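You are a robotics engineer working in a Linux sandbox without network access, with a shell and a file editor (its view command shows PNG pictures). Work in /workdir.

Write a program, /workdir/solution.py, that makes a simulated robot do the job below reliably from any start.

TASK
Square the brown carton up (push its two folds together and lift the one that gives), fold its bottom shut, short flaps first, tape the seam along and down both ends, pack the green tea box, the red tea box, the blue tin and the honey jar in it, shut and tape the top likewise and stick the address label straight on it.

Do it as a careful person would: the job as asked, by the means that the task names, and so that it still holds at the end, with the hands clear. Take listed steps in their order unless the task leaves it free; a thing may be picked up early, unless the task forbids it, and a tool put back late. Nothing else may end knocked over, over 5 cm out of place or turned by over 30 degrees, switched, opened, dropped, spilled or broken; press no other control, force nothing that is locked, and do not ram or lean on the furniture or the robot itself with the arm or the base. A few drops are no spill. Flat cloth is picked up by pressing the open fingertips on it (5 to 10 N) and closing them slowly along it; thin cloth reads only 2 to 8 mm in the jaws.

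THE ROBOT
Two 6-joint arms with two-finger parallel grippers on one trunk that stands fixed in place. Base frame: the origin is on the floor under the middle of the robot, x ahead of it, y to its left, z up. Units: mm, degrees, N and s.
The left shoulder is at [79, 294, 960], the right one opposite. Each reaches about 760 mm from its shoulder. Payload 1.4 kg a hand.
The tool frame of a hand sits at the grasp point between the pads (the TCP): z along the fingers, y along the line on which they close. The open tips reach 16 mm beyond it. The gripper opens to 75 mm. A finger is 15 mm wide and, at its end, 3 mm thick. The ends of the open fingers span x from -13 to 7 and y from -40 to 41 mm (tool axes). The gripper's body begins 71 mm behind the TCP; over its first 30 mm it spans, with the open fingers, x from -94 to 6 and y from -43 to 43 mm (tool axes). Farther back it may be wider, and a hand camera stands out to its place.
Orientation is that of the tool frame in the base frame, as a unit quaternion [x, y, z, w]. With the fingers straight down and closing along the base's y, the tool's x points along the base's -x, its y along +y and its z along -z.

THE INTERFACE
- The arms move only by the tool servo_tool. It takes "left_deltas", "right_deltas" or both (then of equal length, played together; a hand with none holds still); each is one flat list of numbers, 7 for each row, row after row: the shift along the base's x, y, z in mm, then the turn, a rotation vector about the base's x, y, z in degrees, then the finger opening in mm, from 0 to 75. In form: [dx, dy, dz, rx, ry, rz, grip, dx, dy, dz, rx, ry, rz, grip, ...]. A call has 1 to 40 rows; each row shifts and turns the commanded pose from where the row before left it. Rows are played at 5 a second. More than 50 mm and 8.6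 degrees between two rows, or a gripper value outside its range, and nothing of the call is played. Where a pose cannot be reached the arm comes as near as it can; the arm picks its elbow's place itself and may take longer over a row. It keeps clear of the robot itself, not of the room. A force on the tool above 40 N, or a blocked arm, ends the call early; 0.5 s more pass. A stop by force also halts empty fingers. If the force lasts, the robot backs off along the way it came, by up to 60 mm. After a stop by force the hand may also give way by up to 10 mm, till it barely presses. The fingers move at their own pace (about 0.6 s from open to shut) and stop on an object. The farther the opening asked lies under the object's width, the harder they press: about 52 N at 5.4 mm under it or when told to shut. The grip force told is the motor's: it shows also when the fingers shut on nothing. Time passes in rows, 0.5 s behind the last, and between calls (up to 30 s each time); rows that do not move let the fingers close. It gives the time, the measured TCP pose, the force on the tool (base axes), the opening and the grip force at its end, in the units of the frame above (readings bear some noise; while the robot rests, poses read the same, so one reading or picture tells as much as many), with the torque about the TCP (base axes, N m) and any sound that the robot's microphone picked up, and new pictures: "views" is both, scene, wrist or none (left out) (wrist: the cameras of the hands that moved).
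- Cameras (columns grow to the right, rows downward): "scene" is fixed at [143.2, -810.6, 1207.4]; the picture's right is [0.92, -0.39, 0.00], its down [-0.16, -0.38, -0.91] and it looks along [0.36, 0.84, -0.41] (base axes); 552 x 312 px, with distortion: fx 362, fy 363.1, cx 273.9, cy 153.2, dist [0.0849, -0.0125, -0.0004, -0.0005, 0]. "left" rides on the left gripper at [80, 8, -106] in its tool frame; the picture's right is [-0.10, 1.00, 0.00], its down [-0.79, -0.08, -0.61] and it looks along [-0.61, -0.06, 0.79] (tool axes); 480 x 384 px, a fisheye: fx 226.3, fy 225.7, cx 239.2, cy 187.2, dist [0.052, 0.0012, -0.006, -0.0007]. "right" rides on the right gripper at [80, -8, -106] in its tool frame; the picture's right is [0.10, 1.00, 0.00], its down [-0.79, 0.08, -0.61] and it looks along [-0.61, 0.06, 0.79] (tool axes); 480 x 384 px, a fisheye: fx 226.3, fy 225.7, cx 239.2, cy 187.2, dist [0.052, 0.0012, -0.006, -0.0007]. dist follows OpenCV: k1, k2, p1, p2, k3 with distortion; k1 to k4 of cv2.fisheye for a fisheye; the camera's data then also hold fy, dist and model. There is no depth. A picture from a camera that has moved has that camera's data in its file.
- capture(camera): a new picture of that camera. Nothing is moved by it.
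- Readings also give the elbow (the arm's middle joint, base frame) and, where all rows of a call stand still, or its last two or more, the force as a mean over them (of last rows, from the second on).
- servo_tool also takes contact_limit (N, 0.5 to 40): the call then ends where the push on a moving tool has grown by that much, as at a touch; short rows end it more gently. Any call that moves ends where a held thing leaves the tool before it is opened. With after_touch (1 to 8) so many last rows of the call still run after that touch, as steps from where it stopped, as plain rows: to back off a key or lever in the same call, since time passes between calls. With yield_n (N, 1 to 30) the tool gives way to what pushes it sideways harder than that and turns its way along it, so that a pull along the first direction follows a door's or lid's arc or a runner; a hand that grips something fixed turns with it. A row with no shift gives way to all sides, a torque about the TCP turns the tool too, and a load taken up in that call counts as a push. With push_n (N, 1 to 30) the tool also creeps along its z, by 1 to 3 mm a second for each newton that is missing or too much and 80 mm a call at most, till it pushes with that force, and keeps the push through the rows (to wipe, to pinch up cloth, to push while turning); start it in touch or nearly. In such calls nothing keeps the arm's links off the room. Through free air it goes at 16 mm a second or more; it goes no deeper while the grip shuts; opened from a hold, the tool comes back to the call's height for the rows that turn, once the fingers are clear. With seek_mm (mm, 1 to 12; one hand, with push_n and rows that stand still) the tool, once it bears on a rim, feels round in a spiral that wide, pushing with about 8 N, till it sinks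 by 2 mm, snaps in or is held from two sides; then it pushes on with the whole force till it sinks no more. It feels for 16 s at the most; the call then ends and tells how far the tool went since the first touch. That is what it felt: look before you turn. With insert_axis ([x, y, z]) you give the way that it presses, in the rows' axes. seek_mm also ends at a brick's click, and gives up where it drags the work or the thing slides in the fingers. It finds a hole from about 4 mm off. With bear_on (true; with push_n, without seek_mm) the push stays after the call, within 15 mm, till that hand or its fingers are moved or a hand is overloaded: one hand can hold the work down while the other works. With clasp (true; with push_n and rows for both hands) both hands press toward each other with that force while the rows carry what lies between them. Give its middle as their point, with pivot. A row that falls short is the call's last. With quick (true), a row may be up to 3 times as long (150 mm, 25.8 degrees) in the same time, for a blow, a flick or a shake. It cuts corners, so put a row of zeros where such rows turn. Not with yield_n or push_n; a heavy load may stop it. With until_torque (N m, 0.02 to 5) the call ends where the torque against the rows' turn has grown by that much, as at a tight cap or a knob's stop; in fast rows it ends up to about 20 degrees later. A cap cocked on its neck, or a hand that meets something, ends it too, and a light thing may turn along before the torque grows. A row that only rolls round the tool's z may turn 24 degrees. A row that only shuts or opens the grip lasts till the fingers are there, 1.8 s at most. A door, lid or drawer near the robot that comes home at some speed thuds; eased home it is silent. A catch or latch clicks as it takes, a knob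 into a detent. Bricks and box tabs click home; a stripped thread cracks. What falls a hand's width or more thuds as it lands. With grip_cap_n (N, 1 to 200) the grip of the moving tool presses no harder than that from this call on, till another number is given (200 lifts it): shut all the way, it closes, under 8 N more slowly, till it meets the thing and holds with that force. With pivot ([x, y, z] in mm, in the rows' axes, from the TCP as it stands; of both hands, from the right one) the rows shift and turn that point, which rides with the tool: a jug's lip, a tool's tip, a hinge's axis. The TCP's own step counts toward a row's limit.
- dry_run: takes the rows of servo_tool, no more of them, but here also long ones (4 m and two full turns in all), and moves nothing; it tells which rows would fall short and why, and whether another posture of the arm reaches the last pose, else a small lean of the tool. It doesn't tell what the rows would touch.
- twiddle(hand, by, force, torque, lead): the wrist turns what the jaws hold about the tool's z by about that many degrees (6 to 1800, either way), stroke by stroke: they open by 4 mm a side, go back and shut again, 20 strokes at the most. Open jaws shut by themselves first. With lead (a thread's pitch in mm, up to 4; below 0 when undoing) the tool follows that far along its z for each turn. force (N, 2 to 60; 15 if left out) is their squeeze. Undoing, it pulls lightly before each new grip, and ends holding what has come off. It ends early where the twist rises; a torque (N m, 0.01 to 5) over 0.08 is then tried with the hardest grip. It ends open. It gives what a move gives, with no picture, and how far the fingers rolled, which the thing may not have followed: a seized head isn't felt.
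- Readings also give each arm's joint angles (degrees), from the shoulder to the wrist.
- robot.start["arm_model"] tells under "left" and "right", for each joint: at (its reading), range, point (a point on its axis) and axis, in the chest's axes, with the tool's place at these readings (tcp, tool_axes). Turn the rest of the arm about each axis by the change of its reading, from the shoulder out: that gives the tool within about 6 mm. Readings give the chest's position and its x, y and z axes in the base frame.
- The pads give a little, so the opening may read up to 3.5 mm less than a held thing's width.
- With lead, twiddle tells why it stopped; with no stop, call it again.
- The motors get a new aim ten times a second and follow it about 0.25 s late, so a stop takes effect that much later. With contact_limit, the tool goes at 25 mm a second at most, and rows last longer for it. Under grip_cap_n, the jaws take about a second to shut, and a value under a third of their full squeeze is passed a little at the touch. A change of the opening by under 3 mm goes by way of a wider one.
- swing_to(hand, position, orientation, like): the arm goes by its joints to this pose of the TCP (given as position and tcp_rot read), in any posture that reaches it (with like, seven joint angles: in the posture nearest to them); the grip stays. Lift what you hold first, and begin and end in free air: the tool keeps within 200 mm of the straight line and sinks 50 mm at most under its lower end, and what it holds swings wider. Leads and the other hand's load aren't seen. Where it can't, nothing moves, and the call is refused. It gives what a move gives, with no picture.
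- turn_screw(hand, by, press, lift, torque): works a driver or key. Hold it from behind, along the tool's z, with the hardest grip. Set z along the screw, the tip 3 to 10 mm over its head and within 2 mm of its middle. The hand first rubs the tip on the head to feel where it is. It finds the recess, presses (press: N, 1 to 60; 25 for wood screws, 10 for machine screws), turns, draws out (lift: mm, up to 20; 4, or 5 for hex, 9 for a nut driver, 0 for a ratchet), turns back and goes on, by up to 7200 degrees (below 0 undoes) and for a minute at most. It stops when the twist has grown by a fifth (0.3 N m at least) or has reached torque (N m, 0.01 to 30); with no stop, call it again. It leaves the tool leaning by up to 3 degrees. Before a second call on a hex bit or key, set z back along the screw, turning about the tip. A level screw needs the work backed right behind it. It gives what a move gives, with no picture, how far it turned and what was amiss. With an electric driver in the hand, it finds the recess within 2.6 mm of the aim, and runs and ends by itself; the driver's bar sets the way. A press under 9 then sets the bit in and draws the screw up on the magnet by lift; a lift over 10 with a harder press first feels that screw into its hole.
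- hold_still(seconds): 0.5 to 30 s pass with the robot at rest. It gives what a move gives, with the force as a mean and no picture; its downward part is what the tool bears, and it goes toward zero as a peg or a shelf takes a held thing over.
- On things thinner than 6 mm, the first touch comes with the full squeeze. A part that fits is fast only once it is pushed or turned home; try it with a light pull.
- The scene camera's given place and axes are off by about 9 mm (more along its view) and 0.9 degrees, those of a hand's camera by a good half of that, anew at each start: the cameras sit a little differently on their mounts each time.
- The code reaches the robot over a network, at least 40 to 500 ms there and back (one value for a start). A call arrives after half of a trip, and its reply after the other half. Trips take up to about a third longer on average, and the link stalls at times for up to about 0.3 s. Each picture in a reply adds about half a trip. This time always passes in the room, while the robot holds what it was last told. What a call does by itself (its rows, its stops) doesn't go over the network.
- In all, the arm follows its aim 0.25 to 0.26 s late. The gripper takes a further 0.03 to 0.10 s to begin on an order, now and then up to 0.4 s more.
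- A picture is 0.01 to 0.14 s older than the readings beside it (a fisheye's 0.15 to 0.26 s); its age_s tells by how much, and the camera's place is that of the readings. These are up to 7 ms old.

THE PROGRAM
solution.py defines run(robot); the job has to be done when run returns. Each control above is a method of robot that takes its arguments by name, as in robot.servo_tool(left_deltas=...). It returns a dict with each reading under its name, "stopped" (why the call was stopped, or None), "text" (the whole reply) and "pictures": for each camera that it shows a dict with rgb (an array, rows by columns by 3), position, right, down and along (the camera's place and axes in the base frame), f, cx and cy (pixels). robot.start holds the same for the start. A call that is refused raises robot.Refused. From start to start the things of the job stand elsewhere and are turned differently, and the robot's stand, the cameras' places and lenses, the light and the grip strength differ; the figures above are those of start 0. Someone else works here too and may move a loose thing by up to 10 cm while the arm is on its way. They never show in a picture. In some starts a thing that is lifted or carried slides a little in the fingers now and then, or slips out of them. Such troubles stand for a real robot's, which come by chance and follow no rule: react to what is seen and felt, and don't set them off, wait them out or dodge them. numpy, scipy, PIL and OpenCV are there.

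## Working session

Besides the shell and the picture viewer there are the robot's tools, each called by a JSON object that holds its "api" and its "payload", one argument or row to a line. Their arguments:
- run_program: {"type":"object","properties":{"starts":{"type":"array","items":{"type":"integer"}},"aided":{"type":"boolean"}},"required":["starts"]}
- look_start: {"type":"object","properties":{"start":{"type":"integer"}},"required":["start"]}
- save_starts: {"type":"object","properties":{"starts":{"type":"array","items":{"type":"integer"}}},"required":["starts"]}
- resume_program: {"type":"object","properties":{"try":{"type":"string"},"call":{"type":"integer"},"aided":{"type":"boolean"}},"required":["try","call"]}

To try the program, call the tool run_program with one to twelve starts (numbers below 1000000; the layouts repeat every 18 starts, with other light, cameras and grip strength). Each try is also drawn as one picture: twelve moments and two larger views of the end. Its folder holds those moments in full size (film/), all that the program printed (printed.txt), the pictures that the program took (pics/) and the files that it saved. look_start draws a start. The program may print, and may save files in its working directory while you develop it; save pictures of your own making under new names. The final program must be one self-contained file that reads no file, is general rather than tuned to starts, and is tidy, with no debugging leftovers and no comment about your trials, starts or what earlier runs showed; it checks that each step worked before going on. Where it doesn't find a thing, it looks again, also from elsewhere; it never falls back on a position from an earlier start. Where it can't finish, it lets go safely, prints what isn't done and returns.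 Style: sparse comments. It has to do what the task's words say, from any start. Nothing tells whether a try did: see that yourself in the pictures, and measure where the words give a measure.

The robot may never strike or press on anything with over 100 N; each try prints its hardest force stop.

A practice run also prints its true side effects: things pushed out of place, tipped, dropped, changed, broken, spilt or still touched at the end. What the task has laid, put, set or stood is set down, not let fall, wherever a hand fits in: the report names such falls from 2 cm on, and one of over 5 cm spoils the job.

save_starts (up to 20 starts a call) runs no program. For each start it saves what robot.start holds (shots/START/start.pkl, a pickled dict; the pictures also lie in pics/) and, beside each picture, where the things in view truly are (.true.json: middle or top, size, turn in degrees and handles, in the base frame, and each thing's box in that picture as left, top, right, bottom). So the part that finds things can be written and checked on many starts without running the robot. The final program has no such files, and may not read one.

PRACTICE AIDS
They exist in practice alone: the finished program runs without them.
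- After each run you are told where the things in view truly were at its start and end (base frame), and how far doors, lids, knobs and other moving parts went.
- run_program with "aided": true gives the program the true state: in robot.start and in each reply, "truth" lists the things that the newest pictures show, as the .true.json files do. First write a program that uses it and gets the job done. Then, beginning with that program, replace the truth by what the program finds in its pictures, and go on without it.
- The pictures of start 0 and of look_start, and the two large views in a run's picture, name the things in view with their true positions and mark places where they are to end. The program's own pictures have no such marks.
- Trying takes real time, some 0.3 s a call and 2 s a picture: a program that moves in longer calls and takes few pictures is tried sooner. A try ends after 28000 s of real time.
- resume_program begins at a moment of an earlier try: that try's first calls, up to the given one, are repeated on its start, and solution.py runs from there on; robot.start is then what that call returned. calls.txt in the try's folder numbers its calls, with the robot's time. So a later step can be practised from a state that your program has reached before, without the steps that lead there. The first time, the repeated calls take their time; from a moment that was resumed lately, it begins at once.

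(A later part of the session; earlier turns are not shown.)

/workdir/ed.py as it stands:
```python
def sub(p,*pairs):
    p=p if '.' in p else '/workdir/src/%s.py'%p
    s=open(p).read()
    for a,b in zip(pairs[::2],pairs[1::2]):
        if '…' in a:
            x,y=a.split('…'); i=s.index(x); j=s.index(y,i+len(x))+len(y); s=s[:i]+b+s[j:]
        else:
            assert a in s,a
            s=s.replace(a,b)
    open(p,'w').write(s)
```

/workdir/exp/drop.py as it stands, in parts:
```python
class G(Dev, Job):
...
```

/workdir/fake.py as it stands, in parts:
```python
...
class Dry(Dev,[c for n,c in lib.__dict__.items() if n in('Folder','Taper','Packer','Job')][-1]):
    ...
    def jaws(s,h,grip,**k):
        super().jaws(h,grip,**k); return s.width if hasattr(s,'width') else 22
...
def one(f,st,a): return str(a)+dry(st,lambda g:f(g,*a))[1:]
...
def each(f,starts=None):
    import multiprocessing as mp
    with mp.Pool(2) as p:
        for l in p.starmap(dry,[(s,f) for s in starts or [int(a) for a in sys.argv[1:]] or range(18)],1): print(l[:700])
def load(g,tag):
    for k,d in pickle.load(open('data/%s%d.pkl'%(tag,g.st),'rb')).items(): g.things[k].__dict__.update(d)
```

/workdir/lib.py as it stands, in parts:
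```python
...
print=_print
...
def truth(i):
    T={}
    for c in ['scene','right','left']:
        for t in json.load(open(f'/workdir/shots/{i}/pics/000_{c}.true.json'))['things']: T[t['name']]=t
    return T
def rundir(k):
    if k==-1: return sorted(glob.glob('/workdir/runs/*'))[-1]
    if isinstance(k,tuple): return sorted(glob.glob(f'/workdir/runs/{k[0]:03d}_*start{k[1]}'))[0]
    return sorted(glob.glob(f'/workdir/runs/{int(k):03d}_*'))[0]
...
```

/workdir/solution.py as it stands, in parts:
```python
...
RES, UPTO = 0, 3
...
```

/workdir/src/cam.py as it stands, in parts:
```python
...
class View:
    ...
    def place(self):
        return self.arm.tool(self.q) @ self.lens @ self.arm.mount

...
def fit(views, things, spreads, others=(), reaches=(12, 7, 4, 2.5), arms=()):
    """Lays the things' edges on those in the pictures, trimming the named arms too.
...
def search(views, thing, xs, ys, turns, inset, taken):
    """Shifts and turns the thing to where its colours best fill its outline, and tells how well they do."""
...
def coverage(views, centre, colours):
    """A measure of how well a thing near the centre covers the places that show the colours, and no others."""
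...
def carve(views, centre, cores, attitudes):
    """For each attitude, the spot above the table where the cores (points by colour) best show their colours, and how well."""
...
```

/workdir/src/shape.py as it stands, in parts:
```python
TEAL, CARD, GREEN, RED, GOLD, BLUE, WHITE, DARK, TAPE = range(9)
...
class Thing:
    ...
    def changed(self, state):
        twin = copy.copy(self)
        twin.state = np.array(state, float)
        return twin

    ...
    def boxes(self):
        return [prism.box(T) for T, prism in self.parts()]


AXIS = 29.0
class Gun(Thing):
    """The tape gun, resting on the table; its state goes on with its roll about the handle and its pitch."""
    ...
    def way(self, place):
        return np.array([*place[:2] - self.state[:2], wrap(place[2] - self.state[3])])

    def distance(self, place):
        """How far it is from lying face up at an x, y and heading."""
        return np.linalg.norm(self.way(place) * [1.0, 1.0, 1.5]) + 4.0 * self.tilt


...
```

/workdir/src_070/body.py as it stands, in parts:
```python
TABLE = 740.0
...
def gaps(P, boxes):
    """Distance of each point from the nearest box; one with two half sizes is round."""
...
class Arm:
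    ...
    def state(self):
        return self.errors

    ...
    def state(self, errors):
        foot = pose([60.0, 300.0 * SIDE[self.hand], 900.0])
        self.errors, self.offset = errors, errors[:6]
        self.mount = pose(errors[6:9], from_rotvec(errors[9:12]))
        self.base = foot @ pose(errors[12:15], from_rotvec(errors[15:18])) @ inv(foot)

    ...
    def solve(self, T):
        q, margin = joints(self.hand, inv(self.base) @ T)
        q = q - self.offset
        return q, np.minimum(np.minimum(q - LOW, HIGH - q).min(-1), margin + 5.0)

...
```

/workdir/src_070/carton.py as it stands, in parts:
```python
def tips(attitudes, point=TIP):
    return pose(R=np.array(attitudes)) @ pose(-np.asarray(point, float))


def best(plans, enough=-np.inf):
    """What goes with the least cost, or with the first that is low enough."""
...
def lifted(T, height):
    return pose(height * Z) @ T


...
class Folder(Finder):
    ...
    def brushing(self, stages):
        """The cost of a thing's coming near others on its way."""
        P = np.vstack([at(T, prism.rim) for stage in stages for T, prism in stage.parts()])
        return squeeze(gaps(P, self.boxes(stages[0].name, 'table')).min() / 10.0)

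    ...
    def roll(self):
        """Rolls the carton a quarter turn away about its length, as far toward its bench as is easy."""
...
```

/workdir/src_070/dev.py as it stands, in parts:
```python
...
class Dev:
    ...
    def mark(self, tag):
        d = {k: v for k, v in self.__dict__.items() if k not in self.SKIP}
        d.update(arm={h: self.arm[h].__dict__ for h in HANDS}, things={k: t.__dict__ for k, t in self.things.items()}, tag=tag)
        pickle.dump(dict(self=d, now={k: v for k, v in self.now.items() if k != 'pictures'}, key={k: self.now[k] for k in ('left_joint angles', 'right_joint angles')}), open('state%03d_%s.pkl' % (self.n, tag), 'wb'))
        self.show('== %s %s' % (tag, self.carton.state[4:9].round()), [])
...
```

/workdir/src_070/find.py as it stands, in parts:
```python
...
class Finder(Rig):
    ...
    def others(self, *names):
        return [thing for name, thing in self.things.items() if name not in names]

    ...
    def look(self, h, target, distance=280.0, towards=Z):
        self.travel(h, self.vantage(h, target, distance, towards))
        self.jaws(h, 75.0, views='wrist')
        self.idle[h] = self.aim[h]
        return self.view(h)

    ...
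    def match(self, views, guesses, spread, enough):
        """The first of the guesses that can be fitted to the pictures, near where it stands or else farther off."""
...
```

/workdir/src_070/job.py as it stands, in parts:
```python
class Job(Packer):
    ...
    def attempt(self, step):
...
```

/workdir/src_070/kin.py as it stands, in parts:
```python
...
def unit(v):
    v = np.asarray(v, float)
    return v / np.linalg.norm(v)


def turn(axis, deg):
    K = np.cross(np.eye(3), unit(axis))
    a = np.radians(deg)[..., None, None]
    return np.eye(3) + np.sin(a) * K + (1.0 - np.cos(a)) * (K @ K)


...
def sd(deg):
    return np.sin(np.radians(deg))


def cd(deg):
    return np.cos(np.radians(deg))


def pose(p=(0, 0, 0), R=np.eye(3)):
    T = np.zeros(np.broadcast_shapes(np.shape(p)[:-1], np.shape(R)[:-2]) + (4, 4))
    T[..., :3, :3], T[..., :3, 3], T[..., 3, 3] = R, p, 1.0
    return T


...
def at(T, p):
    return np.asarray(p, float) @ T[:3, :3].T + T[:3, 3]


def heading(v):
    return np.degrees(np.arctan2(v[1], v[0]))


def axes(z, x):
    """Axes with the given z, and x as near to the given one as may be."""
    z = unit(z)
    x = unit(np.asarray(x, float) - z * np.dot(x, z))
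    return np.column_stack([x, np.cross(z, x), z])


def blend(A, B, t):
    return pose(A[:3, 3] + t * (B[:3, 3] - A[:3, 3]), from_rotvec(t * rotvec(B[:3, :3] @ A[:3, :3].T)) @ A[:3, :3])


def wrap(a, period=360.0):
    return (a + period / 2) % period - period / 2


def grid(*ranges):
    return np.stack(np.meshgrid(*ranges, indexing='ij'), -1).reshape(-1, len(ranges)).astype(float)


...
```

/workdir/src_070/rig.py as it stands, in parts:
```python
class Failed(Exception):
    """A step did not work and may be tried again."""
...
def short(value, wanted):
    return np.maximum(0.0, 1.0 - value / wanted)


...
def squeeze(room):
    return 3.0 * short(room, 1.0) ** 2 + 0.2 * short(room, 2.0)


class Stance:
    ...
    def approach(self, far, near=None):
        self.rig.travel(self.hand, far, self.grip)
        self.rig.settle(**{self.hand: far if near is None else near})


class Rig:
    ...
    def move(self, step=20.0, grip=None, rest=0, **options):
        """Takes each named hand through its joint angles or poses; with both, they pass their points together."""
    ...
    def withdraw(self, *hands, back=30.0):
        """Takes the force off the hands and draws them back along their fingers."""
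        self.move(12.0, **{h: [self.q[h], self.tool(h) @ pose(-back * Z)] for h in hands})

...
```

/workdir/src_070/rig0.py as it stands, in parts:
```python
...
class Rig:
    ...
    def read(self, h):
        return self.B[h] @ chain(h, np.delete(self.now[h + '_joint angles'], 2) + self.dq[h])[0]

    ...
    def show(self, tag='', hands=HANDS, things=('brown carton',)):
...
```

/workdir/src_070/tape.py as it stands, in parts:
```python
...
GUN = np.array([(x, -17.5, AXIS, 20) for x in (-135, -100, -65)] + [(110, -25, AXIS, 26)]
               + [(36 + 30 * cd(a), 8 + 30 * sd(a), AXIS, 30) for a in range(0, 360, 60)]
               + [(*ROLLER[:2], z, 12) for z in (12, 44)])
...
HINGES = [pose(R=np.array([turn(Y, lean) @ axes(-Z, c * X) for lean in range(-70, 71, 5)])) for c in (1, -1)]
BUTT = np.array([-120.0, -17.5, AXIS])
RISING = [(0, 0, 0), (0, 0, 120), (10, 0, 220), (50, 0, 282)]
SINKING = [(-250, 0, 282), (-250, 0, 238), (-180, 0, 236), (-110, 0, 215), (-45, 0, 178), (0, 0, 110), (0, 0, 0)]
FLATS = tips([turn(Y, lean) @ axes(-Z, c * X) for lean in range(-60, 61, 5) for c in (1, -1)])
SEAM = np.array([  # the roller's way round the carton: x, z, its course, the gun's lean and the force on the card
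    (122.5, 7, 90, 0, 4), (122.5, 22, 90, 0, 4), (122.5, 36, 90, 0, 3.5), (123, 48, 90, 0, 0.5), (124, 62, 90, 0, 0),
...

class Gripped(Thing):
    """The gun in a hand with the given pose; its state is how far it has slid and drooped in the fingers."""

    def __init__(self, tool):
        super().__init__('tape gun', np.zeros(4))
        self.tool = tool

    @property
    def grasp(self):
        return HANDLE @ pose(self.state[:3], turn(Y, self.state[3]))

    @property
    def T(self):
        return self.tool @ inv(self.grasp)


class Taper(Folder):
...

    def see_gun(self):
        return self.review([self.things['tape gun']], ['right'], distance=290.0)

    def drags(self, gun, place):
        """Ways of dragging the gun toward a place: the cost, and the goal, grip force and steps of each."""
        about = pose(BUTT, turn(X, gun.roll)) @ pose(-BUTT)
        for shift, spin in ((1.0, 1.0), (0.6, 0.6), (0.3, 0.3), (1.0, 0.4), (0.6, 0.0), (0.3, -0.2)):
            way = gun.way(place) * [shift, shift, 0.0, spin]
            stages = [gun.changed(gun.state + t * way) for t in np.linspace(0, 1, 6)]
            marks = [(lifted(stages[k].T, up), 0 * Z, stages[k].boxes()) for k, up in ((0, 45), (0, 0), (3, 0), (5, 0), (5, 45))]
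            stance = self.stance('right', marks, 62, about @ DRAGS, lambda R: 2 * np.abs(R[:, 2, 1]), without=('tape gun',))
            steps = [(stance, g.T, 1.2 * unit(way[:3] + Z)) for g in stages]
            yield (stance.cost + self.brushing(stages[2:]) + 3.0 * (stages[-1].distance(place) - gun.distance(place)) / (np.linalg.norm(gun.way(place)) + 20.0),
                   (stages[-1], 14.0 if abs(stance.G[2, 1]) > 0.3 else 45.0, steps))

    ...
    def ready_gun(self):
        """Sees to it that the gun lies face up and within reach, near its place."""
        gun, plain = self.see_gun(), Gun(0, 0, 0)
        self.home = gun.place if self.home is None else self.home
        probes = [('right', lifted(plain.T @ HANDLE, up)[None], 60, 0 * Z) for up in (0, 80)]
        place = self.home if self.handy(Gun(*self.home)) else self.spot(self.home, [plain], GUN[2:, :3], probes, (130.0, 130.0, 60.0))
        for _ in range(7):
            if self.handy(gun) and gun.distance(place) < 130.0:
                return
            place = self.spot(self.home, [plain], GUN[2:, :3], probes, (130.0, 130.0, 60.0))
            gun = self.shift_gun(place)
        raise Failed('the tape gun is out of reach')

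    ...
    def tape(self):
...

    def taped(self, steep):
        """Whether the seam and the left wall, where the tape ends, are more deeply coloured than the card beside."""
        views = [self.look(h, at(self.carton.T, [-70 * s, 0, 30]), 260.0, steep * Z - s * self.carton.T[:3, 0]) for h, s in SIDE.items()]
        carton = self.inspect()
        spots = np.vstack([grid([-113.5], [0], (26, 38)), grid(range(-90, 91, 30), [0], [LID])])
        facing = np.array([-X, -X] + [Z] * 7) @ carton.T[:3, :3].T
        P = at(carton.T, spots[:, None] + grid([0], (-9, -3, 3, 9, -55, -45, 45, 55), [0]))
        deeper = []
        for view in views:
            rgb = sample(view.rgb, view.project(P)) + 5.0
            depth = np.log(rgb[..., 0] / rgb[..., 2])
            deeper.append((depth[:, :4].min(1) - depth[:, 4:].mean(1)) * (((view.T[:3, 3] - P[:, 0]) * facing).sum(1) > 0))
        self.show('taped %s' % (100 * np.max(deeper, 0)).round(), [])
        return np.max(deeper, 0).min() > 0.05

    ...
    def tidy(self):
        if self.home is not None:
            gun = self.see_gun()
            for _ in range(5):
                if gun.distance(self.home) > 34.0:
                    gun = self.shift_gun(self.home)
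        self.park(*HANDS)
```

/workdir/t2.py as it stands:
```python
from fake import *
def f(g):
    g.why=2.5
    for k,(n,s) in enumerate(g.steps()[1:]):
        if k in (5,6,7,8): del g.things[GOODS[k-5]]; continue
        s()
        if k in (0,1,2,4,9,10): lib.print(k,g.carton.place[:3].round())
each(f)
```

View /workdir/v/a.png

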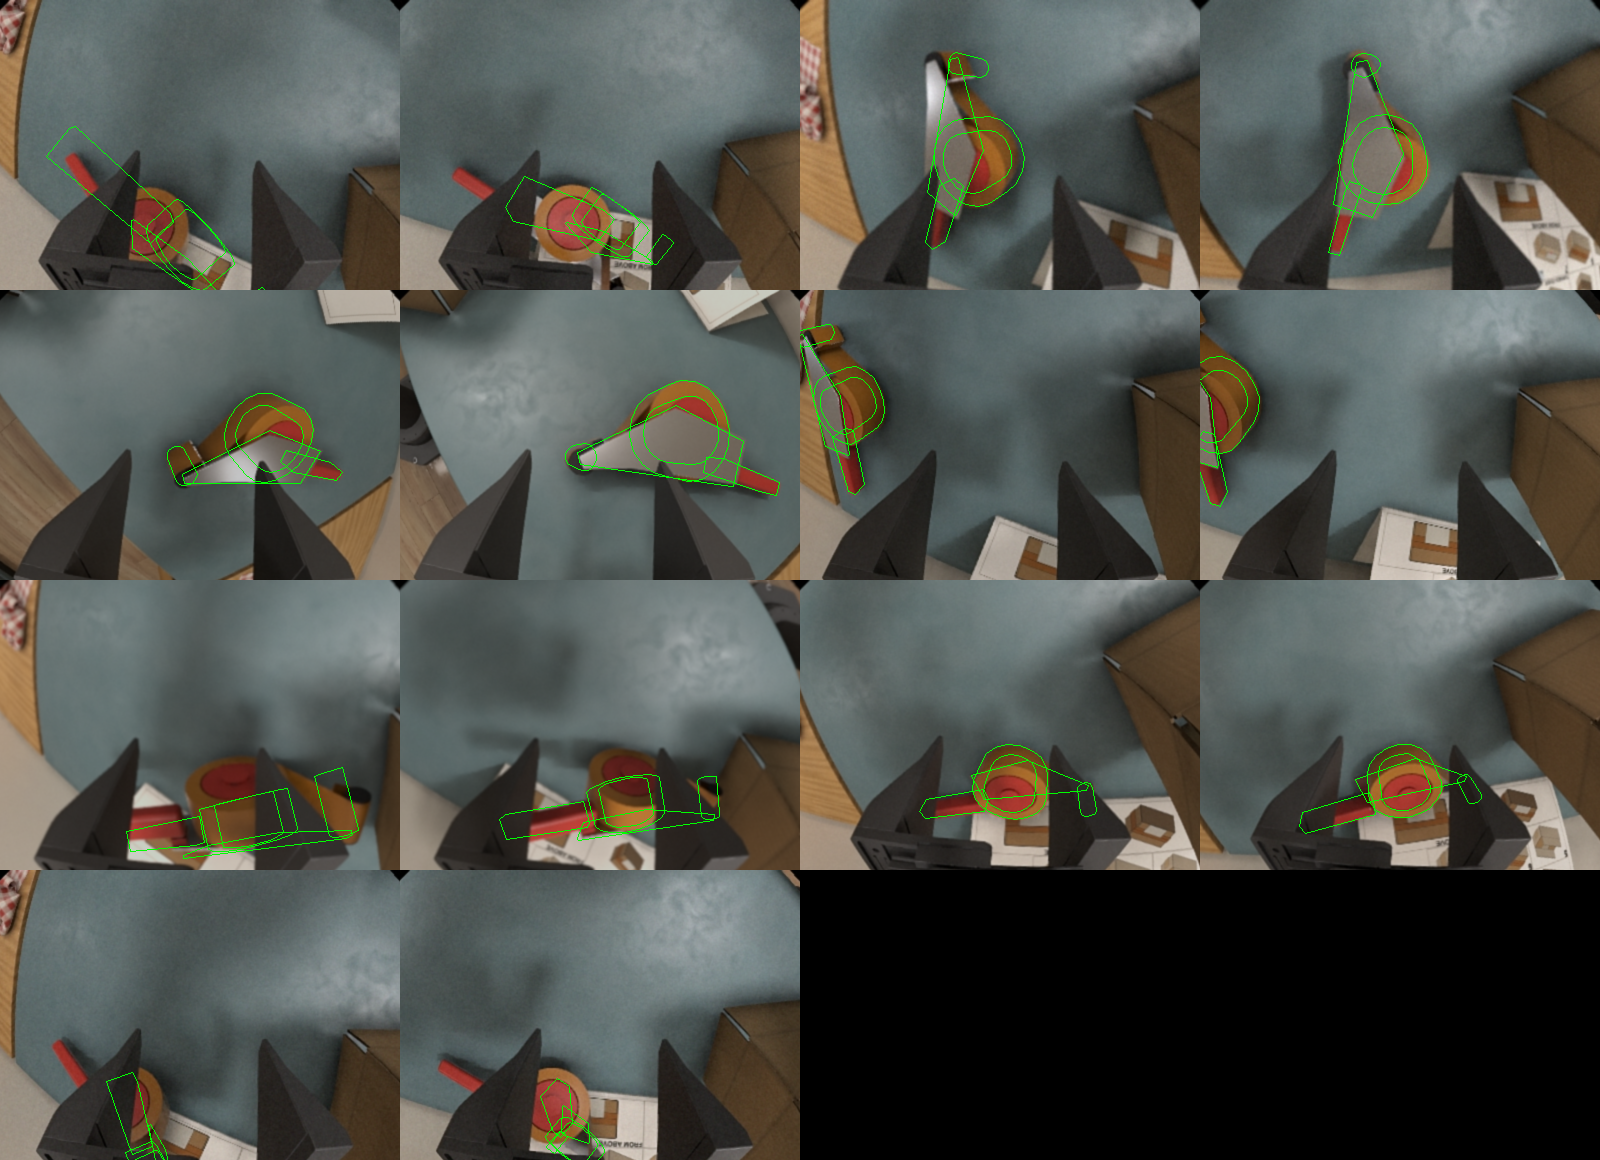

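```bash
cd /workdir && python3 - <<'E'
from ed import sub
sub('tape','''    def match(self, views, guesses, spread, enough):…    def drags(''','''    def see_gun(self):
        """Looks for the gun, which may have come to lie in any way."""
        gun, views = self.things['tape gun'], []
        for distance, *sides in GLANCES:
            before = gun.state[:3]
            views += [self.look('right', before, distance, [*side, 1.0]) for side in sides]
            score, gun = find_gun(views, gun, self.others('tape gun'))
            self.show('gun %.2f %s' % (score, gun.state.round()), [])
            if score > 0.45 and np.linalg.norm(gun.state[:2] - before[:2]) < 60.0:
                self.things['tape gun'] = gun
                return gun
        raise Failed('the tape gun is not to be seen')

    def drags(''','''class Gripped(Thing):''','''def find_gun(views, guess, others):
    """How well the gun is seen, and how it lies; it is tried flat at the guess first, then anywhere and at any attitude."""
    def fitted(gun, loose):
        share = fit(views, [gun], [[15.0, 15.0, 8.0 * loose, 6.0, 12.0 * loose, 8.0 * loose]], others)[0][0]
        return np.sqrt(share * cover(gun)), gun

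    cover = coverage(views, guess.state[:3], CORES)
    score, gun = fitted(Gun(*guess.place), False)
    if score < 0.7:
        angles = grid(range(-180, 180, 10), range(-160, 181, 20), range(-24, 25, 12))
        attitudes = Rot.from_euler('ZYX', angles[:, [0, 2, 1]], degrees=True).as_matrix()
        scores, spots = map(np.array, zip(*carve(views, guess.state, CORES, attitudes)))
        cover = coverage(views, spots[scores.argmax()], CORES)
        picks = [np.argmax(scores * (angles[:, 1] == roll)) for roll in np.unique(angles[:, 1])]
        score, gun = max((fitted(Gun(*spots[k, :2], *angles[k]), True) for k in picks), key=lambda f: f[0])
        score, gun = fitted(gun, True) if gun.tilt > 8.0 else fitted(Gun(*gun.place), False)
    return score, gun


class Gripped(Thing):''','''DRAGS =''','''CORES = {RED: grid(range(-145, -34, 22), [-17.5], [0]),
         TAPE: np.array([(36 + 46 * cd(a), 8 + 46 * sd(a), z) for a in range(0, 360, 40) for z in (-14, 14)])}
GLANCES = [(290.0, (-0.2, 0.4), (-0.2, -0.2)), (340.0, (-0.8, -0.3), (-0.3, 0.5)), (340.0, (-0.9, 0.4), (-0.1, -0.1)),
           (400.0, (-0.6, -0.7), (0.2, 0.3))]
DRAGS =''')
E
cat > t.py <<'E'
from lib import *
for s,n0,n1 in [(20,150,167),(20,178,188),(58,150,165),(58,150,178),(26,160,174),(26,180,187),(26,240,300),(23,145,160),(34,150,169),(34,150,190),(24,150,159),(24,170,174),(63,160,178)]:
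    k=(70,s); vs=[v for v in views(k) if n0<v.n<=n1 and v.arm.hand=='right'][-8:]
    if n1==300: vs=vs[-2:]
    t=vs[-1].truth['tape gun']; t0=time.time(); g=vs[-1].things['tape gun']
    sc,g=find_gun(vs,Gun(*g.state[[0,1,3]]),[x for n,x in vs[-1].things.items() if n!='tape gun'])
    print(s,[v.n for v in vs],at(vs[-1].gauge,t['centre']).round(),t['yaw'],t['tilt'],'-> %.2f'%sc,g.state.round(),'%.0fs'%(time.time()-t0))
E
python3 t.py
```

```text
20 [153, 157, 159, 161, 163, 165, 167] [ 599. -517.  793.] 84.0 54 -> 0.77 [ 600. -516.  760.   85.  -49.  -18.] 5s
20 [180, 182, 184, 186, 188] [ 604. -521.  793.] 82.0 60 -> 0.76 [ 605. -520.  761.   83.  -56.  -19.] 3s
58 [151, 155, 157, 159, 161, 163, 165] [ 506. -491.  767.] 163.0 176 -> 0.57 [ 505. -491.  736.  164.  178.   -4.] 4s
58 [157, 159, 161, 163, 165, 172, 176, 178] [ 506. -491.  767.] 163.0 176 -> 0.57 [ 504. -490.  737.  164.  178.   -4.] 5s
26 [168, 172, 174] [ 641. -600.  767.] 138.0 176 -> 0.65 [ 644. -599.  735.  137.  177.   -4.] 3s
26 [185, 187] [ 646. -600.  767.] 137.0 176 -> 0.28 [ 657. -587.  723.  129.  182.    1.] 3s
26 [291, 293] [ 548. -573.  767.] 77.0 176 -> 0.30 [ 550. -572.  768.   78.  158.  -13.] 2s
23 [146, 150, 152, 154, 156, 158, 160] [ 579. -635.  767.] -178.0 176 -> 0.51 [ 579. -636.  736. -178.  179.   -3.] 5s
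34 [155, 159, 161, 163, 165, 167, 169] [ 593. -410.  817.] 123.0 90 -> 0.52 [ 595. -409.  785.  124.  -88.   27.] 5s
34 [169, 176, 180, 182, 184, 186, 188, 190] [ 593. -410.  817.] 123.0 90 -> 0.51 [ 594. -411.  788.  123.  -89.   27.] 6s
24 [153, 157, 159] [ 598. -422.  769.] 108.0 0 -> 0.76 [ 597. -422.  740.  108.    0.    0.] 3s
24 [172, 174] [ 413. -484.  769.] 76.0 0 -> 0.69 [ 411. -482.  740.   76.    0.    0.] 2s
63 [164, 168, 170, 172, 174, 176, 178] [ 593. -585.  792.] 90.0 51 -> 0.74 [ 593. -585.  761.   90.  -48.  -17.] 5s
```

```bash
cd /workdir && python3 - <<'E'
from ed import sub
sub('tape','''        score, gun = max((fitted(Gun(*spots[k, :2], *angles[k]), True) for k in picks), key=lambda f: f[0])
''','''        guns = [guess.changed(guess.state)] + [fitted(Gun(*spots[k, :2], *angles[k]), False)[1] for k in picks]
        score, gun = max((fitted(gun, True) for gun in guns), key=lambda f: f[0])
''','''RISING =…FLATS''','''RISING = [(0, 0, 0), (0, 0, 120), (10, 0, 220), (50, 0, 282)]
SINKING = [(-190, 0, 282), (-190, 0, 282), (-150, 0, 238), (-95, 0, 205), (-45, 0, 150), (0, 0, 80), (0, 0, 0)]
RAKES = tips([turn(X, tilt) @ turn(Y, lean) @ axes(-Z, c * X) for tilt in range(-36, 37, 12) for lean in range(-48, 49, 6) for c in (1, -1)])
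FLATS''','''    def drags(…    def handy(self, gun):
        return not gun.roll and''','''    def drags(self, gun, place, roll):
        """Ways of dragging the gun by its handle and laying it flat: the cost, and the goal, grip force and steps of each."""
        about, first = pose(BUTT, turn(X, roll)) @ pose(-BUTT), np.delete(gun.state, 2)
        for shift, spin in ((1.0, 1.0), (0.6, 0.6), (0.3, 0.3), (1.0, 0.4), (0.6, 0.0), (0.3, -0.2)):
            way = np.r_[gun.way(place) * [shift, shift, spin], wrap([roll, 0.0] - first[3:])]
            stages = [gun] + [Gun(*first + t * way) for t in np.linspace(0.2, 1, 5)]
            marks = [(stages[k].T @ about @ pose(up * Z), 0 * Z, stages[k].boxes()) for k, up in ((0, 45), (0, 0), (3, 0), (5, 0), (5, 45))]
            stance = self.stance('right', marks, 62, DRAGS, lambda R: 2 * np.abs(R[:, 2, 1]), without=('tape gun',))
            steps = [(stance, stage.T @ about, 1.2 * unit([*way[:2], 1.0])) for stage in stages]
            gain = (gun.distance(place) - stages[-1].distance(place)) / (gun.distance(place) - 3.5 * roll * (gun.tilt > 170.0))
            yield stance.cost + self.brushing(stages[3:]) - 3.0 * gain, (stages[-1], 14.0 if abs(stance.G[2, 1]) > 0.3 else 45.0, steps)

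    def rakes(self, gun, place):
        """Ways of drawing the gun nearer with the open fingers behind its roll."""
        for aside in range(-60, 61, 20):
            R = turn(Z, heading(gun.way(place)) + aside)
            frames = pose([*at(gun.T, [36, 8, AXIS])[:2], TABLE + 34.0], R) @ pose(grid((-72, -50, 0, 50), [0], [0]))
            goal = gun.changed(gun.state + np.pad(95.0 * R[:, 0], (0, 3)))
            marks = [(lifted(frames[0], 45.0), 0 * Z, []), (frames[0], 0 * Z, gun.boxes()), (frames[-1], 0 * Z, [])]
            stance = self.stance('right', marks, 50, RAKES, lambda R: 2 * (1 + R[:, 2, 2]), without=('tape gun',))
            steps = [(stance, T, (k > 0) * (1.5 * R[:, 0] - Z)) for k, T in enumerate(frames)]
            yield stance.cost + self.brushing([goal]) + 2.0 + (goal.distance(place) - gun.distance(place)) / 60.0, (goal, 0.0, steps)

    def flips(self, gun, place):
        """Ways of hanging the gun from its handle's end, loosely held, swinging it past plumb and laying it on its other side."""
        start = pose(at(gun.T, BUTT), turn(Z, gun.state[3])) @ pose(RISING)
        swings, bearing = [0] * 7 + [-1, 1, 1] + [0] * 4, [0, 2, 3] + [4] * 6 + [2] * 4 + [1]
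        for back, _, spin in grid((0, 90), [0], range(-160, 180, 40)):
            goal = Gun(*place[:2] - back * turn(Z, place[2] + spin)[:2, 0], place[2] + spin)
            end = pose(at(goal.T, BUTT), turn(Z, goal.state[3] + 180.0)) @ pose(SINKING)
            frames = [*start, *[blend(start[-1], end[0], t) for t in (0.25, 0.5, 0.75)], *end]
            hanging = np.array([T[:3, 3] - 160 * Z for T in frames[3:-3]])
            cost = (goal.distance(place) / 120.0 + self.brushing([goal]) + squeeze(gaps(hanging, self.boxes('tape gun', 'table')).min() / 70.0)
                    + squeeze((at(end[-1], [-270 * X, 170 * X])[:, 0].min() - self.edge) / 20.0) - 7.0)
            for hinges in HINGES:
                stances = [self.stance('right', [(T, 0 * Z, [])], 62, hinges, without=('tape gun',),
                                       liking=lambda R: (0.3 + 8 * abs(swing)) * (R[:, 0, 2] + 0.6 * swing) ** 2)
                           for T, swing in zip(frames, swings)]
                rolls = [self.arm['right'].solve(T @ stance.G)[0][5] for stance, T in zip(stances, frames)]
                yield (cost + max(stance.cost for stance in stances) + 20.0 * (np.abs(np.diff(rolls)).max() > 130),
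                       (goal, 11.0, list(zip(stances, frames, np.outer(bearing, Z)))))

    def shift_gun(self, place):
        """Brings the gun nearer to lying face up at the place."""
        gun = self.things['tape gun']
        plans = [plan for roll in (0.0, 180.0) if abs(gun.tilt - roll) < 125.0 for plan in self.drags(gun, place, roll)]
        goal, force, steps = best([*plans, *self.rakes(gun, place), *(self.flips(gun, place) if gun.tilt > 165.0 else ())])
        self.show('shift %s to %s at %d' % (gun.state.round(), goal.state.round(), force), [])
        (first, A, _), (last, B, _) = steps[0], steps[-1]
        path = [stance(T, pull) for stance, T, pull in steps] + [last(B)]
        first.approach(first(A @ pose(45.0 * Z)), first(A @ pose(36.0 * Z)))
        self.move(10.0, right=first(A))
        if not force or self.jaws('right', 0.0, grip_cap_n=force) > 12.0:
            self.move(8.0, right=path)
            self.things['tape gun'] = goal
        self.jaws('right', first.grip, grip_cap_n=200.0)
        self.withdraw('right', back=50.0)
        return self.see_gun()

    def handy(self, gun):
        return not gun.tilt and''')
E
cat > t4.py <<'E'
from fake import *
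S={20:(600,-516,85,-49,-18),58:(505,-491,164,178,-4),26:(644,-599,137,177,-4),23:(579,-636,-178,179,-3),34:(595,-409,124,-88,27),24:(597,-422,108,0,0),63:(593,-585,90,-48,-17)}
def f(g,s):
    e=pickle.load(open(glob.glob(rundir((70,s))+'/state*s3.pkl')[0],'rb'))['self']
    for k,d in e['things'].items(): g.things[k].__dict__.update(d)
    g.edge=e['edge']; g.home=g.things['tape gun'].state[[0,1,3]]; g.things['tape gun']=Gun(*S[s]); g.why=1.0
    g.see_gun=lambda:g.things['tape gun']
    g.show=lambda t,*a:lib.print(t.split(' to ')[-1].replace('.',''))
    g.ready_gun(); lib.print('ready'); g.tidy()
import multiprocessing as mp
with mp.Pool(2) as p:
    for l in p.starmap(one,[(f,s%18,(s,)) for s in S],1): print(l)
E
python3 t4.py
```

```text
(20,) cpu6 t42 [ 365 -614 740 62 0 0] at 45; [ 365 -614 740 27 0 0] at 45; ready
(58,) cpu62 t91 [ 358 -525 736 32 180 0] at 45; [ 358 -525 736 32 180 0] at 45; [ 358 -525 736 32 180 0] at 45; [ 358 -525 736 32 180 0] at 45; [ 358 -525 736 32 180 0] at 45; [ 358 -525 736 32 180 0] at 45; [ 358 -525 736 32 180 0] at 45; FAIL the tape gun is out of reach ready_gun:171
(26,) cpu65 t114 [ 576 -666 739 137 177 -4] at 0; [ 584 -571 739 137 177 -4] at 0; [ 515 -637 739 137 177 -4] at 0; [ 561 -554 739 137 177 -4] at 0; [ 555 -565 736 74 180 0] at 14; shift_gun r 2.6 1:room16=0.4 3:carton4=0.3; [ 551 -573 736 32 180 0] at 45; [ 551 -573 736 32 180 0] at 45; FAIL the tape gun is out of reach ready_gun:171
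(23,) cpu56 t98 [ 485 -622 736 -178 179 -3] at 0; [ 459 -537 736 -266 180 0] at 14; shift_gun r 2.6 1:room0=0.5 3:carton20=0.3; [ 441 -481 736 -325 180 0] at 45; [ 441 -481 736 -325 180 0] at 45; [ 441 -481 736 -325 180 0] at 45; [ 441 -481 736 -325 180 0] at 45; [ 441 -481 736 -325 180 0] at 45; FAIL the tape gun is out of reach ready_gun:171
(34,)6 cpu4 t34 [ 498 -597 740 32 0 0] at 45; ready
(24,) cpu4 t49 [ 379 -479 740 33 0 0] at 14; shift_gun r 1.0; ready; [ 396 -467 740 9 0 0] at 45
(63,) cpu5 t45 [ 335 -630 740 63 0 0] at 45; [ 335 -630 740 22 0 0] at 45; ready
```

```bash
cd /workdir && cat > t.py <<'E'
from fake import *
def f(g,s,p):
    e=pickle.load(open(glob.glob(rundir((70,s))+'/state*s3.pkl')[0],'rb'))['self']
    for k,d in e['things'].items(): g.things[k].__dict__.update(d)
    g.edge=e['edge']; g.home=g.things['tape gun'].state[[0,1,3]]; gun=g.things['tape gun']=Gun(*p[0]); g.why=99
    P=sorted(g.flips(gun,np.array(p[1],float)),key=lambda p:p[0])
    for c,(goal,_,steps) in P[:3]+sorted(P,key=lambda p:max(s[0].cost for s in p[1][2]))[:2]:
        lib.print('\\n%.1f'%c,goal.place.round(),'br%.1f'%g.brushing([goal]),' '.join('%.1f'%s[0].cost for s in steps),'lean',[int(np.degrees(np.arcsin(-s[0].G[0,2]))) for s in steps[6:11]])
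for s,p in [(58,((505,-491,164,178,-4),(358,-525,32))),(58,((358,-525,32,178,-4),(358,-525,32))),(26,((551,-573,32,180,-4),(551,-573,32))),(23,((459,-537,94,180,-4),(441,-481,35)))]:
    print(one(f,s%18,(s,p)).replace('\\n','\n'))
E
python3 t.py
```

```text
(58, ((505, -491, 164, 178, -4), (358, -525, 32))) cpu5 t5 
2.7 [ 355. -435. -88.] br0.0 0.1 0.1 0.2 0.1 0.1 0.1 0.1 8.0 0.1 0.0 0.1 0.0 0.1 0.1 lean [39, 20, 39, 39, 14]; 
3.3 [ 358. -525. -88.] br0.0 0.1 0.1 0.2 0.1 0.1 0.1 0.1 8.8 0.0 0.0 0.1 0.0 0.0 0.0 lean [39, 25, 39, 35, 25]; 
13.4 [ 358. -525. -48.] br0.0 0.1 0.1 0.2 0.1 0.1 0.1 0.1 8.8 0.0 0.0 0.0 0.0 0.0 0.0 lean [35, 25, 35, 35, 20]; 
72.2 [ 298. -458. -48.] br0.0 0.1 0.1 0.2 0.1 0.1 0.1 0.1 6.3 0.0 0.0 0.0 0.0 0.5 0.2 lean [29, 14, 35, 35, 20]; 
329.2 [ 269. -512. -8.] br0.0 0.1 0.1 0.2 0.1 0.1 0.1 0.1 7.3 0.0 0.0 0.1 0.0 0.0 0.0 lean [35, 14, 39, 35, 20]
(58, ((358, -525, 32, 178, -4), (358, -525, 32))) cpu5 t5 
1.5 [ 358. -525. 112.] br0.0 0.1 0.0 0.1 7.5 0.2 0.1 0.1 0.0 6.8 5.0 0.1 0.0 0.0 0.0 lean [-29, -39, -14, -5, -25]; 
2.0 [ 392. -608. 112.] br0.0 0.1 0.0 0.1 7.5 0.2 0.1 0.1 0.0 7.7 6.6 0.1 0.1 0.1 0.1 lean [-29, -39, -20, -14, -29]; 
2.0 [ 358. -525. 152.] br0.0 0.1 0.0 0.1 7.5 0.2 0.1 0.1 0.0 6.0 4.3 0.0 0.0 0.0 0.0 lean [-35, -35, -10, -5, -20]; 
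329.2 [ 269. -512. -8.] br0.0 0.1 0.0 0.1 2.5 0.3 0.1 0.1 7.3 0.0 0.0 0.1 0.0 0.0 0.0 lean [29, 14, 39, 35, 20]; 
1.5 [ 358. -525. 112.] br0.0 0.1 0.0 0.1 7.5 0.2 0.1 0.1 0.0 6.8 5.0 0.1 0.0 0.0 0.0 lean [-29, -39, -14, -5, -25]
(26, ((551, -573, 32, 180, -4), (551, -573, 32))) cpu5 t5 
4.8 [ 551. -573. 152.] br0.0 0.1 0.1 0.3 0.4 0.2 0.1 0.1 0.0 10.2 10.3 0.1 0.2 0.2 0.3 lean [-39, -39, -29, -29, -45]; 
7.9 [ 551. -573. 192.] br0.0 0.1 0.1 0.3 0.4 0.3 0.2 0.2 0.1 12.9 12.6 0.2 0.2 0.2 0.3 lean [-55, -39, -39, -35, -50]; 
8.3 [ 551. -573. 112.] br0.0 0.1 0.1 0.3 0.4 0.2 0.1 0.1 0.2 14.3 14.2 0.2 0.2 0.2 1.3 lean [-39, -45, -45, -45, -55]; 
4.8 [ 551. -573. 152.] br0.0 0.1 0.1 0.3 0.4 0.2 0.1 0.1 0.0 10.2 10.3 0.1 0.2 0.2 0.3 lean [-39, -39, -29, -29, -45]; 
7.9 [ 551. -573. 192.] br0.0 0.1 0.1 0.3 0.4 0.3 0.2 0.2 0.1 12.9 12.6 0.2 0.2 0.2 0.3 lean [-55, -39, -39, -35, -50]
(23, ((459, -537, 94, 180, -4), (441, -481, 35))) cpu5 t6 
6.0 [ 441. -481. -85.] br0.0 0.1 0.1 0.1 0.2 0.2 0.2 0.2 11.5 0.1 0.0 0.1 0.1 0.1 0.1 lean [50, 29, 39, 39, 25]; 
10.8 [ 433. -391. -85.] br1.9 0.1 0.1 0.1 0.2 0.2 0.2 0.2 11.1 0.1 0.1 0.1 0.1 12.7 14.2 lean [55, 29, 39, 35, 10]; 
14.4 [ 441. -481. -45.] br0.0 0.1 0.1 0.1 0.2 0.1 0.1 0.1 10.1 0.0 0.0 0.0 0.0 0.0 0.0 lean [39, 29, 39, 35, 20]; 
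77.5 [ 377. -417. -45.] br0.0 0.1 0.1 0.1 0.2 0.1 0.1 0.1 7.5 0.0 0.0 0.0 0.0 0.0 0.0 lean [35, 20, 35, 35, 20]; 
299.9 [ 351. -473. -5.] br0.0 0.1 0.1 0.1 0.2 0.1 0.1 0.1 7.7 0.0 0.0 0.0 0.0 0.0 0.0 lean [35, 20, 35, 35, 20]
```

```bash
cd /workdir && python3 - <<'E'
from ed import sub
sub('tape','''        swings, bearing = [0] * 7 + [-1, 1, 1] + [0] * 4,''','''        swings, bearing = [0] * 3 + [-1] * 5 + [1] * 2 + [0] * 4,''',
'''                    + squeeze((at(end[-1], [-270…                       (goal''','''                    + squeeze((at(goal.T, GUN[2:, :3])[:, 0].min() - self.edge) / 20.0) + (at(end[-1], 170 * X)[0] < self.edge) - 8.0)
            for hinges in HINGES:
                stances = [self.stance('right', [(T, 0 * Z, [])], 62, hinges, lambda R: 0.7 * (R[:, 0, 2] + 0.7 * swing) ** 2,
                                       without=('tape gun',)) for T, swing in zip(frames, swings)]
                rolls = [self.arm['right'].solve(T @ stance.G)[0][5] for stance, T in zip(stances, frames)]
                leans = np.degrees(np.arcsin([stance.G[0, 2] for stance in stances[3:10]]))
                yield (cost + max(stance.cost for stance in stances) + 20.0 * (np.abs(np.diff(rolls)).max() > 130)
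                       + 10.0 * short(leans.max() - leans[-1], 70.0),
                       (goal''',
'''            gain = (gun.distance(place)…
''','''            gain = (gun.distance(place) - stages[-1].distance(place)) / (gun.distance(place) + 20.0 - 3.3 * roll * (gun.tilt > 165.0))
''')
E
python3 t.py; python3 t4.py
```

```text
(58, ((505, -491, 164, 178, -4), (358, -525, 32))) cpu6 t5 
0.8 [ 358. -525. 32.] br0.0 0.2 0.3 0.4 1.4 1.3 1.2 1.2 1.4 0.0 0.1 0.2 0.1 0.0 0.0 lean [35, 39, 59, 59, 10]; 
1.5 [ 355. -435. -88.] br0.0 0.2 0.3 0.4 1.4 1.1 1.0 1.0 1.0 0.0 0.0 0.1 0.0 0.2 0.2 lean [25, 25, 55, 50, 5]; 
1.8 [ 269. -512. -8.] br0.0 0.2 0.3 0.4 1.4 1.2 1.0 1.0 0.9 0.0 0.0 0.1 0.0 0.0 0.0 lean [25, 20, 45, 45, 10]; 
1.5 [ 355. -435. -88.] br0.0 0.2 0.3 0.4 1.4 1.1 1.0 1.0 1.0 0.0 0.0 0.1 0.0 0.2 0.2 lean [25, 25, 55, 50, 5]; 
1.8 [ 269. -512. -8.] br0.0 0.2 0.3 0.4 1.4 1.2 1.0 1.0 0.9 0.0 0.0 0.1 0.0 0.0 0.0 lean [25, 20, 45, 45, 10]
(58, ((358, -525, 32, 178, -4), (358, -525, 32))) cpu6 t5 
-4.6 [ 358. -525. 32.] br0.0 0.1 0.0 0.1 2.4 1.1 0.9 0.9 1.4 0.0 0.1 0.2 0.1 0.0 0.0 lean [20, 39, 59, 59, 10]; 
-4.1 [ 358. -525. -8.] br0.0 0.1 0.0 0.1 2.4 1.8 1.0 0.9 1.0 0.0 0.0 0.1 0.0 0.0 0.0 lean [20, 25, 45, 45, 20]; 
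-3.7 [ 269. -512. -8.] br0.0 0.1 0.0 0.1 2.4 1.5 0.9 0.8 0.9 0.0 0.0 0.1 0.0 0.0 0.0 lean [14, 20, 45, 45, 10]; 
-4.6 [ 358. -525. 32.] br0.0 0.1 0.0 0.1 2.4 1.1 0.9 0.9 1.4 0.0 0.1 0.2 0.1 0.0 0.0 lean [20, 39, 59, 59, 10]; 
-4.1 [ 358. -525. -8.] br0.0 0.1 0.0 0.1 2.4 1.8 1.0 0.9 1.0 0.0 0.0 0.1 0.0 0.0 0.0 lean [20, 25, 45, 45, 20]
(26, ((551, -573, 32, 180, -4), (551, -573, 32))) cpu6 t5 
-0.4 [ 551. -573. 152.] br0.0 0.1 0.2 0.6 0.1 0.0 0.0 0.0 0.0 1.1 1.1 0.3 0.4 0.5 0.6 lean [-45, -45, -29, -35, -39]; 
1.0 [ 551. -573. 112.] br0.0 0.1 0.2 0.6 0.1 0.0 0.0 0.0 0.0 1.5 1.4 0.5 0.5 0.6 1.6 lean [-45, -55, -45, -45, -50]; 
1.1 [ 551. -573. 192.] br0.0 0.1 0.2 0.6 0.1 0.0 0.0 0.0 0.0 1.4 1.3 0.4 0.4 0.5 0.5 lean [-55, -50, -39, -39, -45]; 
-0.4 [ 551. -573. 152.] br0.0 0.1 0.2 0.6 0.1 0.0 0.0 0.0 0.0 1.1 1.1 0.3 0.4 0.5 0.6 lean [-45, -45, -29, -35, -39]; 
1.1 [ 551. -573. 192.] br0.0 0.1 0.2 0.6 0.1 0.0 0.0 0.0 0.0 1.4 1.3 0.4 0.4 0.5 0.5 lean [-55, -50, -39, -39, -45]
(23, ((459, -537, 94, 180, -4), (441, -481, 35))) cpu6 t6 
1.0 [ 367. -533. 35.] br0.0 0.2 0.1 0.3 1.4 1.1 1.0 1.1 1.5 0.1 0.1 0.2 0.1 0.0 0.0 lean [29, 45, 65, 55, 14]; 
1.6 [ 441. -481. 35.] br0.0 0.2 0.1 0.3 1.4 1.1 1.1 1.1 1.4 0.0 0.0 0.2 0.1 0.0 0.0 lean [29, 39, 55, 50, 14]; 
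2.0 [ 377. -417. -45.] br0.0 0.2 0.1 0.3 1.4 1.1 1.0 1.0 0.9 0.0 0.0 0.1 0.0 0.0 0.0 lean [25, 20, 45, 45, 14]; 
2.0 [ 377. -417. -45.] br0.0 0.2 0.1 0.3 1.4 1.1 1.0 1.0 0.9 0.0 0.0 0.1 0.0 0.0 0.0 lean [25, 20, 45, 45, 14]; 
2.4 [ 351. -473. -5.] br0.0 0.2 0.1 0.3 1.4 1.1 1.0 1.0 1.0 0.0 0.0 0.1 0.0 0.0 0.0 lean [25, 25, 45, 45, 14]
(20,) cpu5 t42 [ 365 -614 740 62 0 0] at 45; [ 365 -614 740 27 0 0] at 45; ready
(58,) cpu17 t71 [ 358 -525 736 32 180 0] at 45; [ 358 -525 740 -8 0 0] at 11; ready
(26,) cpu59 t137 [ 576 -666 739 137 177 -4] at 0; [ 584 -571 739 137 177 -4] at 0; [ 515 -637 739 137 177 -4] at 0; [ 561 -554 739 137 177 -4] at 0; [ 555 -565 736 74 180 0] at 14; shift_gun r 2.6 1:room16=0.4 3:carton4=0.3; [ 551 -573 736 32 180 0] at 45; [ 551 -573 740 152 0 0] at 11; FAIL the tape gun is out of reach ready_gun:172
(23,) cpu33 t114 [ 485 -622 736 -178 179 -3] at 0; [ 441 -481 736 -237 180 0] at 14; shift_gun r 2.4 1:room0=0.3 3:carton10=0.4; [ 441 -481 736 -325 180 0] at 45; [ 368 -532 740 35 0 0] at 11; ready; [ 454 -469 740 9 0 0] at 45
(34,)6 cpu5 t34 [ 498 -597 740 32 0 0] at 45; ready
(24,) cpu4 t49 [ 379 -479 740 33 0 0] at 14; shift_gun r 1.0; ready; [ 396 -467 740 9 0 0] at 45
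(63,) cpu4 t45 [ 335 -630 740 63 0 0] at 45; [ 335 -630 740 22 0 0] at 45; ready
```

```bash
cd /workdir && python3 - <<'E'
from ed import sub
sub('tape',"grid((0, 90), [0], range(-160, 180, 40))","grid((0, 80, 160), [0], range(-160, 180, 40))","10.0 * short(leans","14.0 * short(leans",
"[(T, 0 * Z, [])], 62, hinges","[(T, 0 * Z, boxes)], 62, hinges","for T, swing in zip(frames, swings)]","""
                           for T, swing, boxes in zip(frames, swings, [gun.boxes()] + [[]] * 12 + [goal.boxes()])]""","for _ in range(7):\n            if self.handy","for _ in range(12):\n            if self.handy")
s=open('src/tape.py').read().replace(") \n",")\n"); open('src/tape.py','w').write(s)
s=open('fake.py').read().replace("    def taped","    def see_gun(s): return s.things['tape gun']\n    def taped"); open('fake.py','w').write(s)
E
python3 t4.py | cut -c1-400
cat > t.py <<'E'
from lib import *
import re
for s in (20,23,24,26,34,58,63):
    k=(70,s); n=int(re.search(r'#(\d+) t\d+ gun',open(rundir(k)+'/out.txt').read()).group(1))
    vs=[v for v in views(k) if v.n<=n and v.arm.hand=='right'][-2:]
    t=vs[-1].truth['tape gun']; t0=time.time(); g=vs[-1].things['tape gun']
    sc,g=find_gun(vs,Gun(*g.state[[0,1,3]]),[x for n,x in vs[-1].things.items() if n!='tape gun'])
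    print(s,at(vs[-1].gauge,t['centre']).round(),t['yaw'],'-> %.2f'%sc,g.state.round(),'%.0fs'%(time.time()-t0))
E
python3 t.py; python3 t2.py 11 8 1 7
```

```text
(20,) cpu5 t42 [ 365 -614 740 62 0 0] at 45; [ 365 -614 740 27 0 0] at 45; ready
(58,) cpu22 t71 [ 358 -525 736 32 180 0] at 45; [ 358 -525 740 -8 0 0] at 11; ready
(26,) cpu143 t166 [ 576 -666 739 137 177 -4] at 0; [ 584 -571 739 137 177 -4] at 0; [ 515 -637 739 137 177 -4] at 0; [ 561 -554 739 137 177 -4] at 0; [ 555 -565 736 74 180 0] at 14; shift_gun r 2.6 1:room16=0.4 3:carton4=0.3; [ 551 -573 736 32 180 0] at 45; [ 551 -573 736 32 180 0] at 45; [ 551 -573 736 32 180 0] at 45; [ 551 -573 736 32 180 0] at 45; [ 551 -573 736 32 180 0] at 45; [ 551 -573 736
(23,) cpu49 t114 [ 485 -622 736 -178 179 -3] at 0; [ 441 -481 736 -237 180 0] at 14; shift_gun r 2.4 1:room0=0.3 3:carton10=0.4; [ 441 -481 736 -325 180 0] at 45; [ 376 -527 740 35 0 0] at 11; ready; [ 454 -469 740 9 0 0] at 45
(34,)6 cpu4 t34 [ 498 -597 740 32 0 0] at 45; ready
(24,) cpu5 t49 [ 379 -479 740 33 0 0] at 14; shift_gun r 1.0; ready; [ 396 -467 740 9 0 0] at 45
(63,) cpu5 t45 [ 335 -630 740 63 0 0] at 45; [ 335 -630 740 22 0 0] at 45; ready
20 [ 370. -615.  769.] 10.0 -> 0.81 [ 370. -614.  740.   10.    0.    0.] 0s
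23 [ 454. -470.  769.] 10.0 -> 0.80 [ 455. -469.  740.   10.    0.    0.] 0s
24 [ 397. -468.  769.] 10.0 -> 0.79 [ 397. -466.  740.   10.    0.    0.] 0s
26 [ 571. -576.  769.] 17.0 -> 0.81 [ 571. -575.  740.   17.    0.    0.] 0s
34 [ 513. -600.  769.] 25.0 -> 0.77 [ 513. -600.  740.   25.    0.    0.] 0s
58 [ 370. -518.  769.] 13.0 -> 0.80 [ 370. -518.  740.   13.    0.    0.] 0s
63 [ 344. -626.  769.] 1.0 -> 0.83 [ 344. -626.  740.    1.    0.    0.] 0s
11 cpu96 t1012 0 [ 529. -289. -96.]; 1 [ 471. -236. -53.]; 2 [ 471. -236. -53.]; 4 [ 471. -238. -54.]; 9 [ 460. -170. -50.]; 10 [ 460. -170. -50.]
8 cpu87 t941 0 [ 511. -140. -88.]; 1 [ 478. -170. -50.]; 2 [ 478. -170. -50.]; 4 [ 478. -170. -50.]; 9 [ 478. -170. -50.]; 10 [ 478. -170. -50.]
1 cpu74 t895 0 [ 440. -215. -95.]; 1 [ 412. -170. -53.]; 2 [ 412. -170. -53.]; 4 [ 412. -170. -55.]; 9 [ 412. -170. -55.]; 10 [ 412. -170. -55.]
7 cpu76 t916 0 [ 453. -201. -95.]; 1 [ 413. -182. -54.]; 2 [ 413. -182. -54.]; 4 [ 412. -184. -55.]; 9 [ 412. -184. -55.]; 10 [ 412. -184. -55.]
```

```bash
cd /workdir && python3 - <<'E'
from ed import sub
sub('tape',"at(goal.T, GUN[2:, :3])[:, 0].min()","at(goal.T, GUN[3:, :3])[:, 0].min()","yield stance.cost + self.brushing(stages[3:]) - 3.0 * gain, (stages[-1], 14.0 if abs(stance.G[2, 1]) > 0.3 else 45.0, steps)",
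"""yield (stance.cost + self.brushing(stages[3:]) - 3.0 * gain + 8.0 * (abs(gain) < 0.1),
                   (stages[-1], 14.0 if abs(stance.G[2, 1]) > 0.3 else 45.0, steps))""",
"""            yield stance.cost + self.brushing([goal]) + 2.0 + (goal.distance(place) - gun.distance(place)) / 60.0, (goal, 0.0, steps)""",
"""            gain = np.diff([np.linalg.norm(g.state[:2] - [80, -300]) for g in (goal, gun)])[0]
            if gain > 20.0 and goal.state[0] > self.edge + 110.0:
                yield stance.cost + self.brushing([goal]) + 3.0 - gain / 60.0, (goal, 0.0, steps)""","def rakes(self, gun, place):","def rakes(self, gun):","self.rakes(gun, place)","self.rakes(gun)",
"""        for aside in range(-60, 61, 20):
            R = turn(Z, heading(gun.way(place)) + aside)
""","""        for R in turn(Z, np.arange(90.0, 241.0, 15.0)):
""")
E
python3 t4.py | cut -c1-500 | sed -n 3,4p
cat > exp/drop2.py <<'E'


class G(Dev, Job):
    gauged = 0
    def trouble(self, e):
        import traceback
        print('#%d TROUBLE %s %s' % (self.n, str(e)[:120], ' '.join('%s:%d' % (t.name, t.lineno) for t in traceback.extract_tb(e.__traceback__)[1:])))
    def gauge_gun(self):
        if self.done == self.when and not self.gauged:
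            self.gauged = 1
            self.jaws('right', 30.0); self.jaws('right', 0.0)
            raise Failed('dropped')
        return super().gauge_gun()

@guarded
def run(robot):
    g = G(robot, RES)
    if not RES: g.when = (4, 11, 11)[int(np.sum(robot.start['pictures']['scene']['rgb'], dtype=np.int64)) % 3]
    for k, (name, step) in enumerate(g.steps()):
        if k < getattr(g, 'done', 0): continue
        g.attempt(step); g.done = k + 1; g.mark('s%d' % (k + 1))
        if g.done == UPTO: break
E
./mk 0 14 exp/drop2.py
```

```text
(26,) cpu123 t194 [ 562 -646 739 137 177 -4] at 0; [ 467 -646 739 137 177 -4] at 0; [ 517 -602 736 74 180 0] at 14; shift_gun r 2.6 1:room16=0.4 3:carton4=0.3; [ 551 -573 736 32 180 0] at 45; [ 503 -491 736 32 180 0] at 0; [ 551 -573 736 32 180 0] at 45; [ 503 -491 736 32 180 0] at 0; [ 551 -573 736 32 180 0] at 45; [ 503 -491 736 32 180 0] at 0; [ 551 -573 736 32 180 0] at 45; [ 503 -491 736 32 180 0] at 0; [ 551 -573 736 32 180 0] at 45; FAIL the tape gun is out of reach ready_gun:175
(23,) cpu48 t113 [ 484 -636 736 -178 179 -3] at 0; [ 441 -481 736 -237 180 0] at 14; shift_gun r 2.4 1:room0=0.3 3:carton10=0.4; [ 441 -481 736 -325 180 0] at 45; [ 376 -527 740 35 0 0] at 11; ready; [ 454 -469 740 9 0 0] at 45
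13:14:39
```

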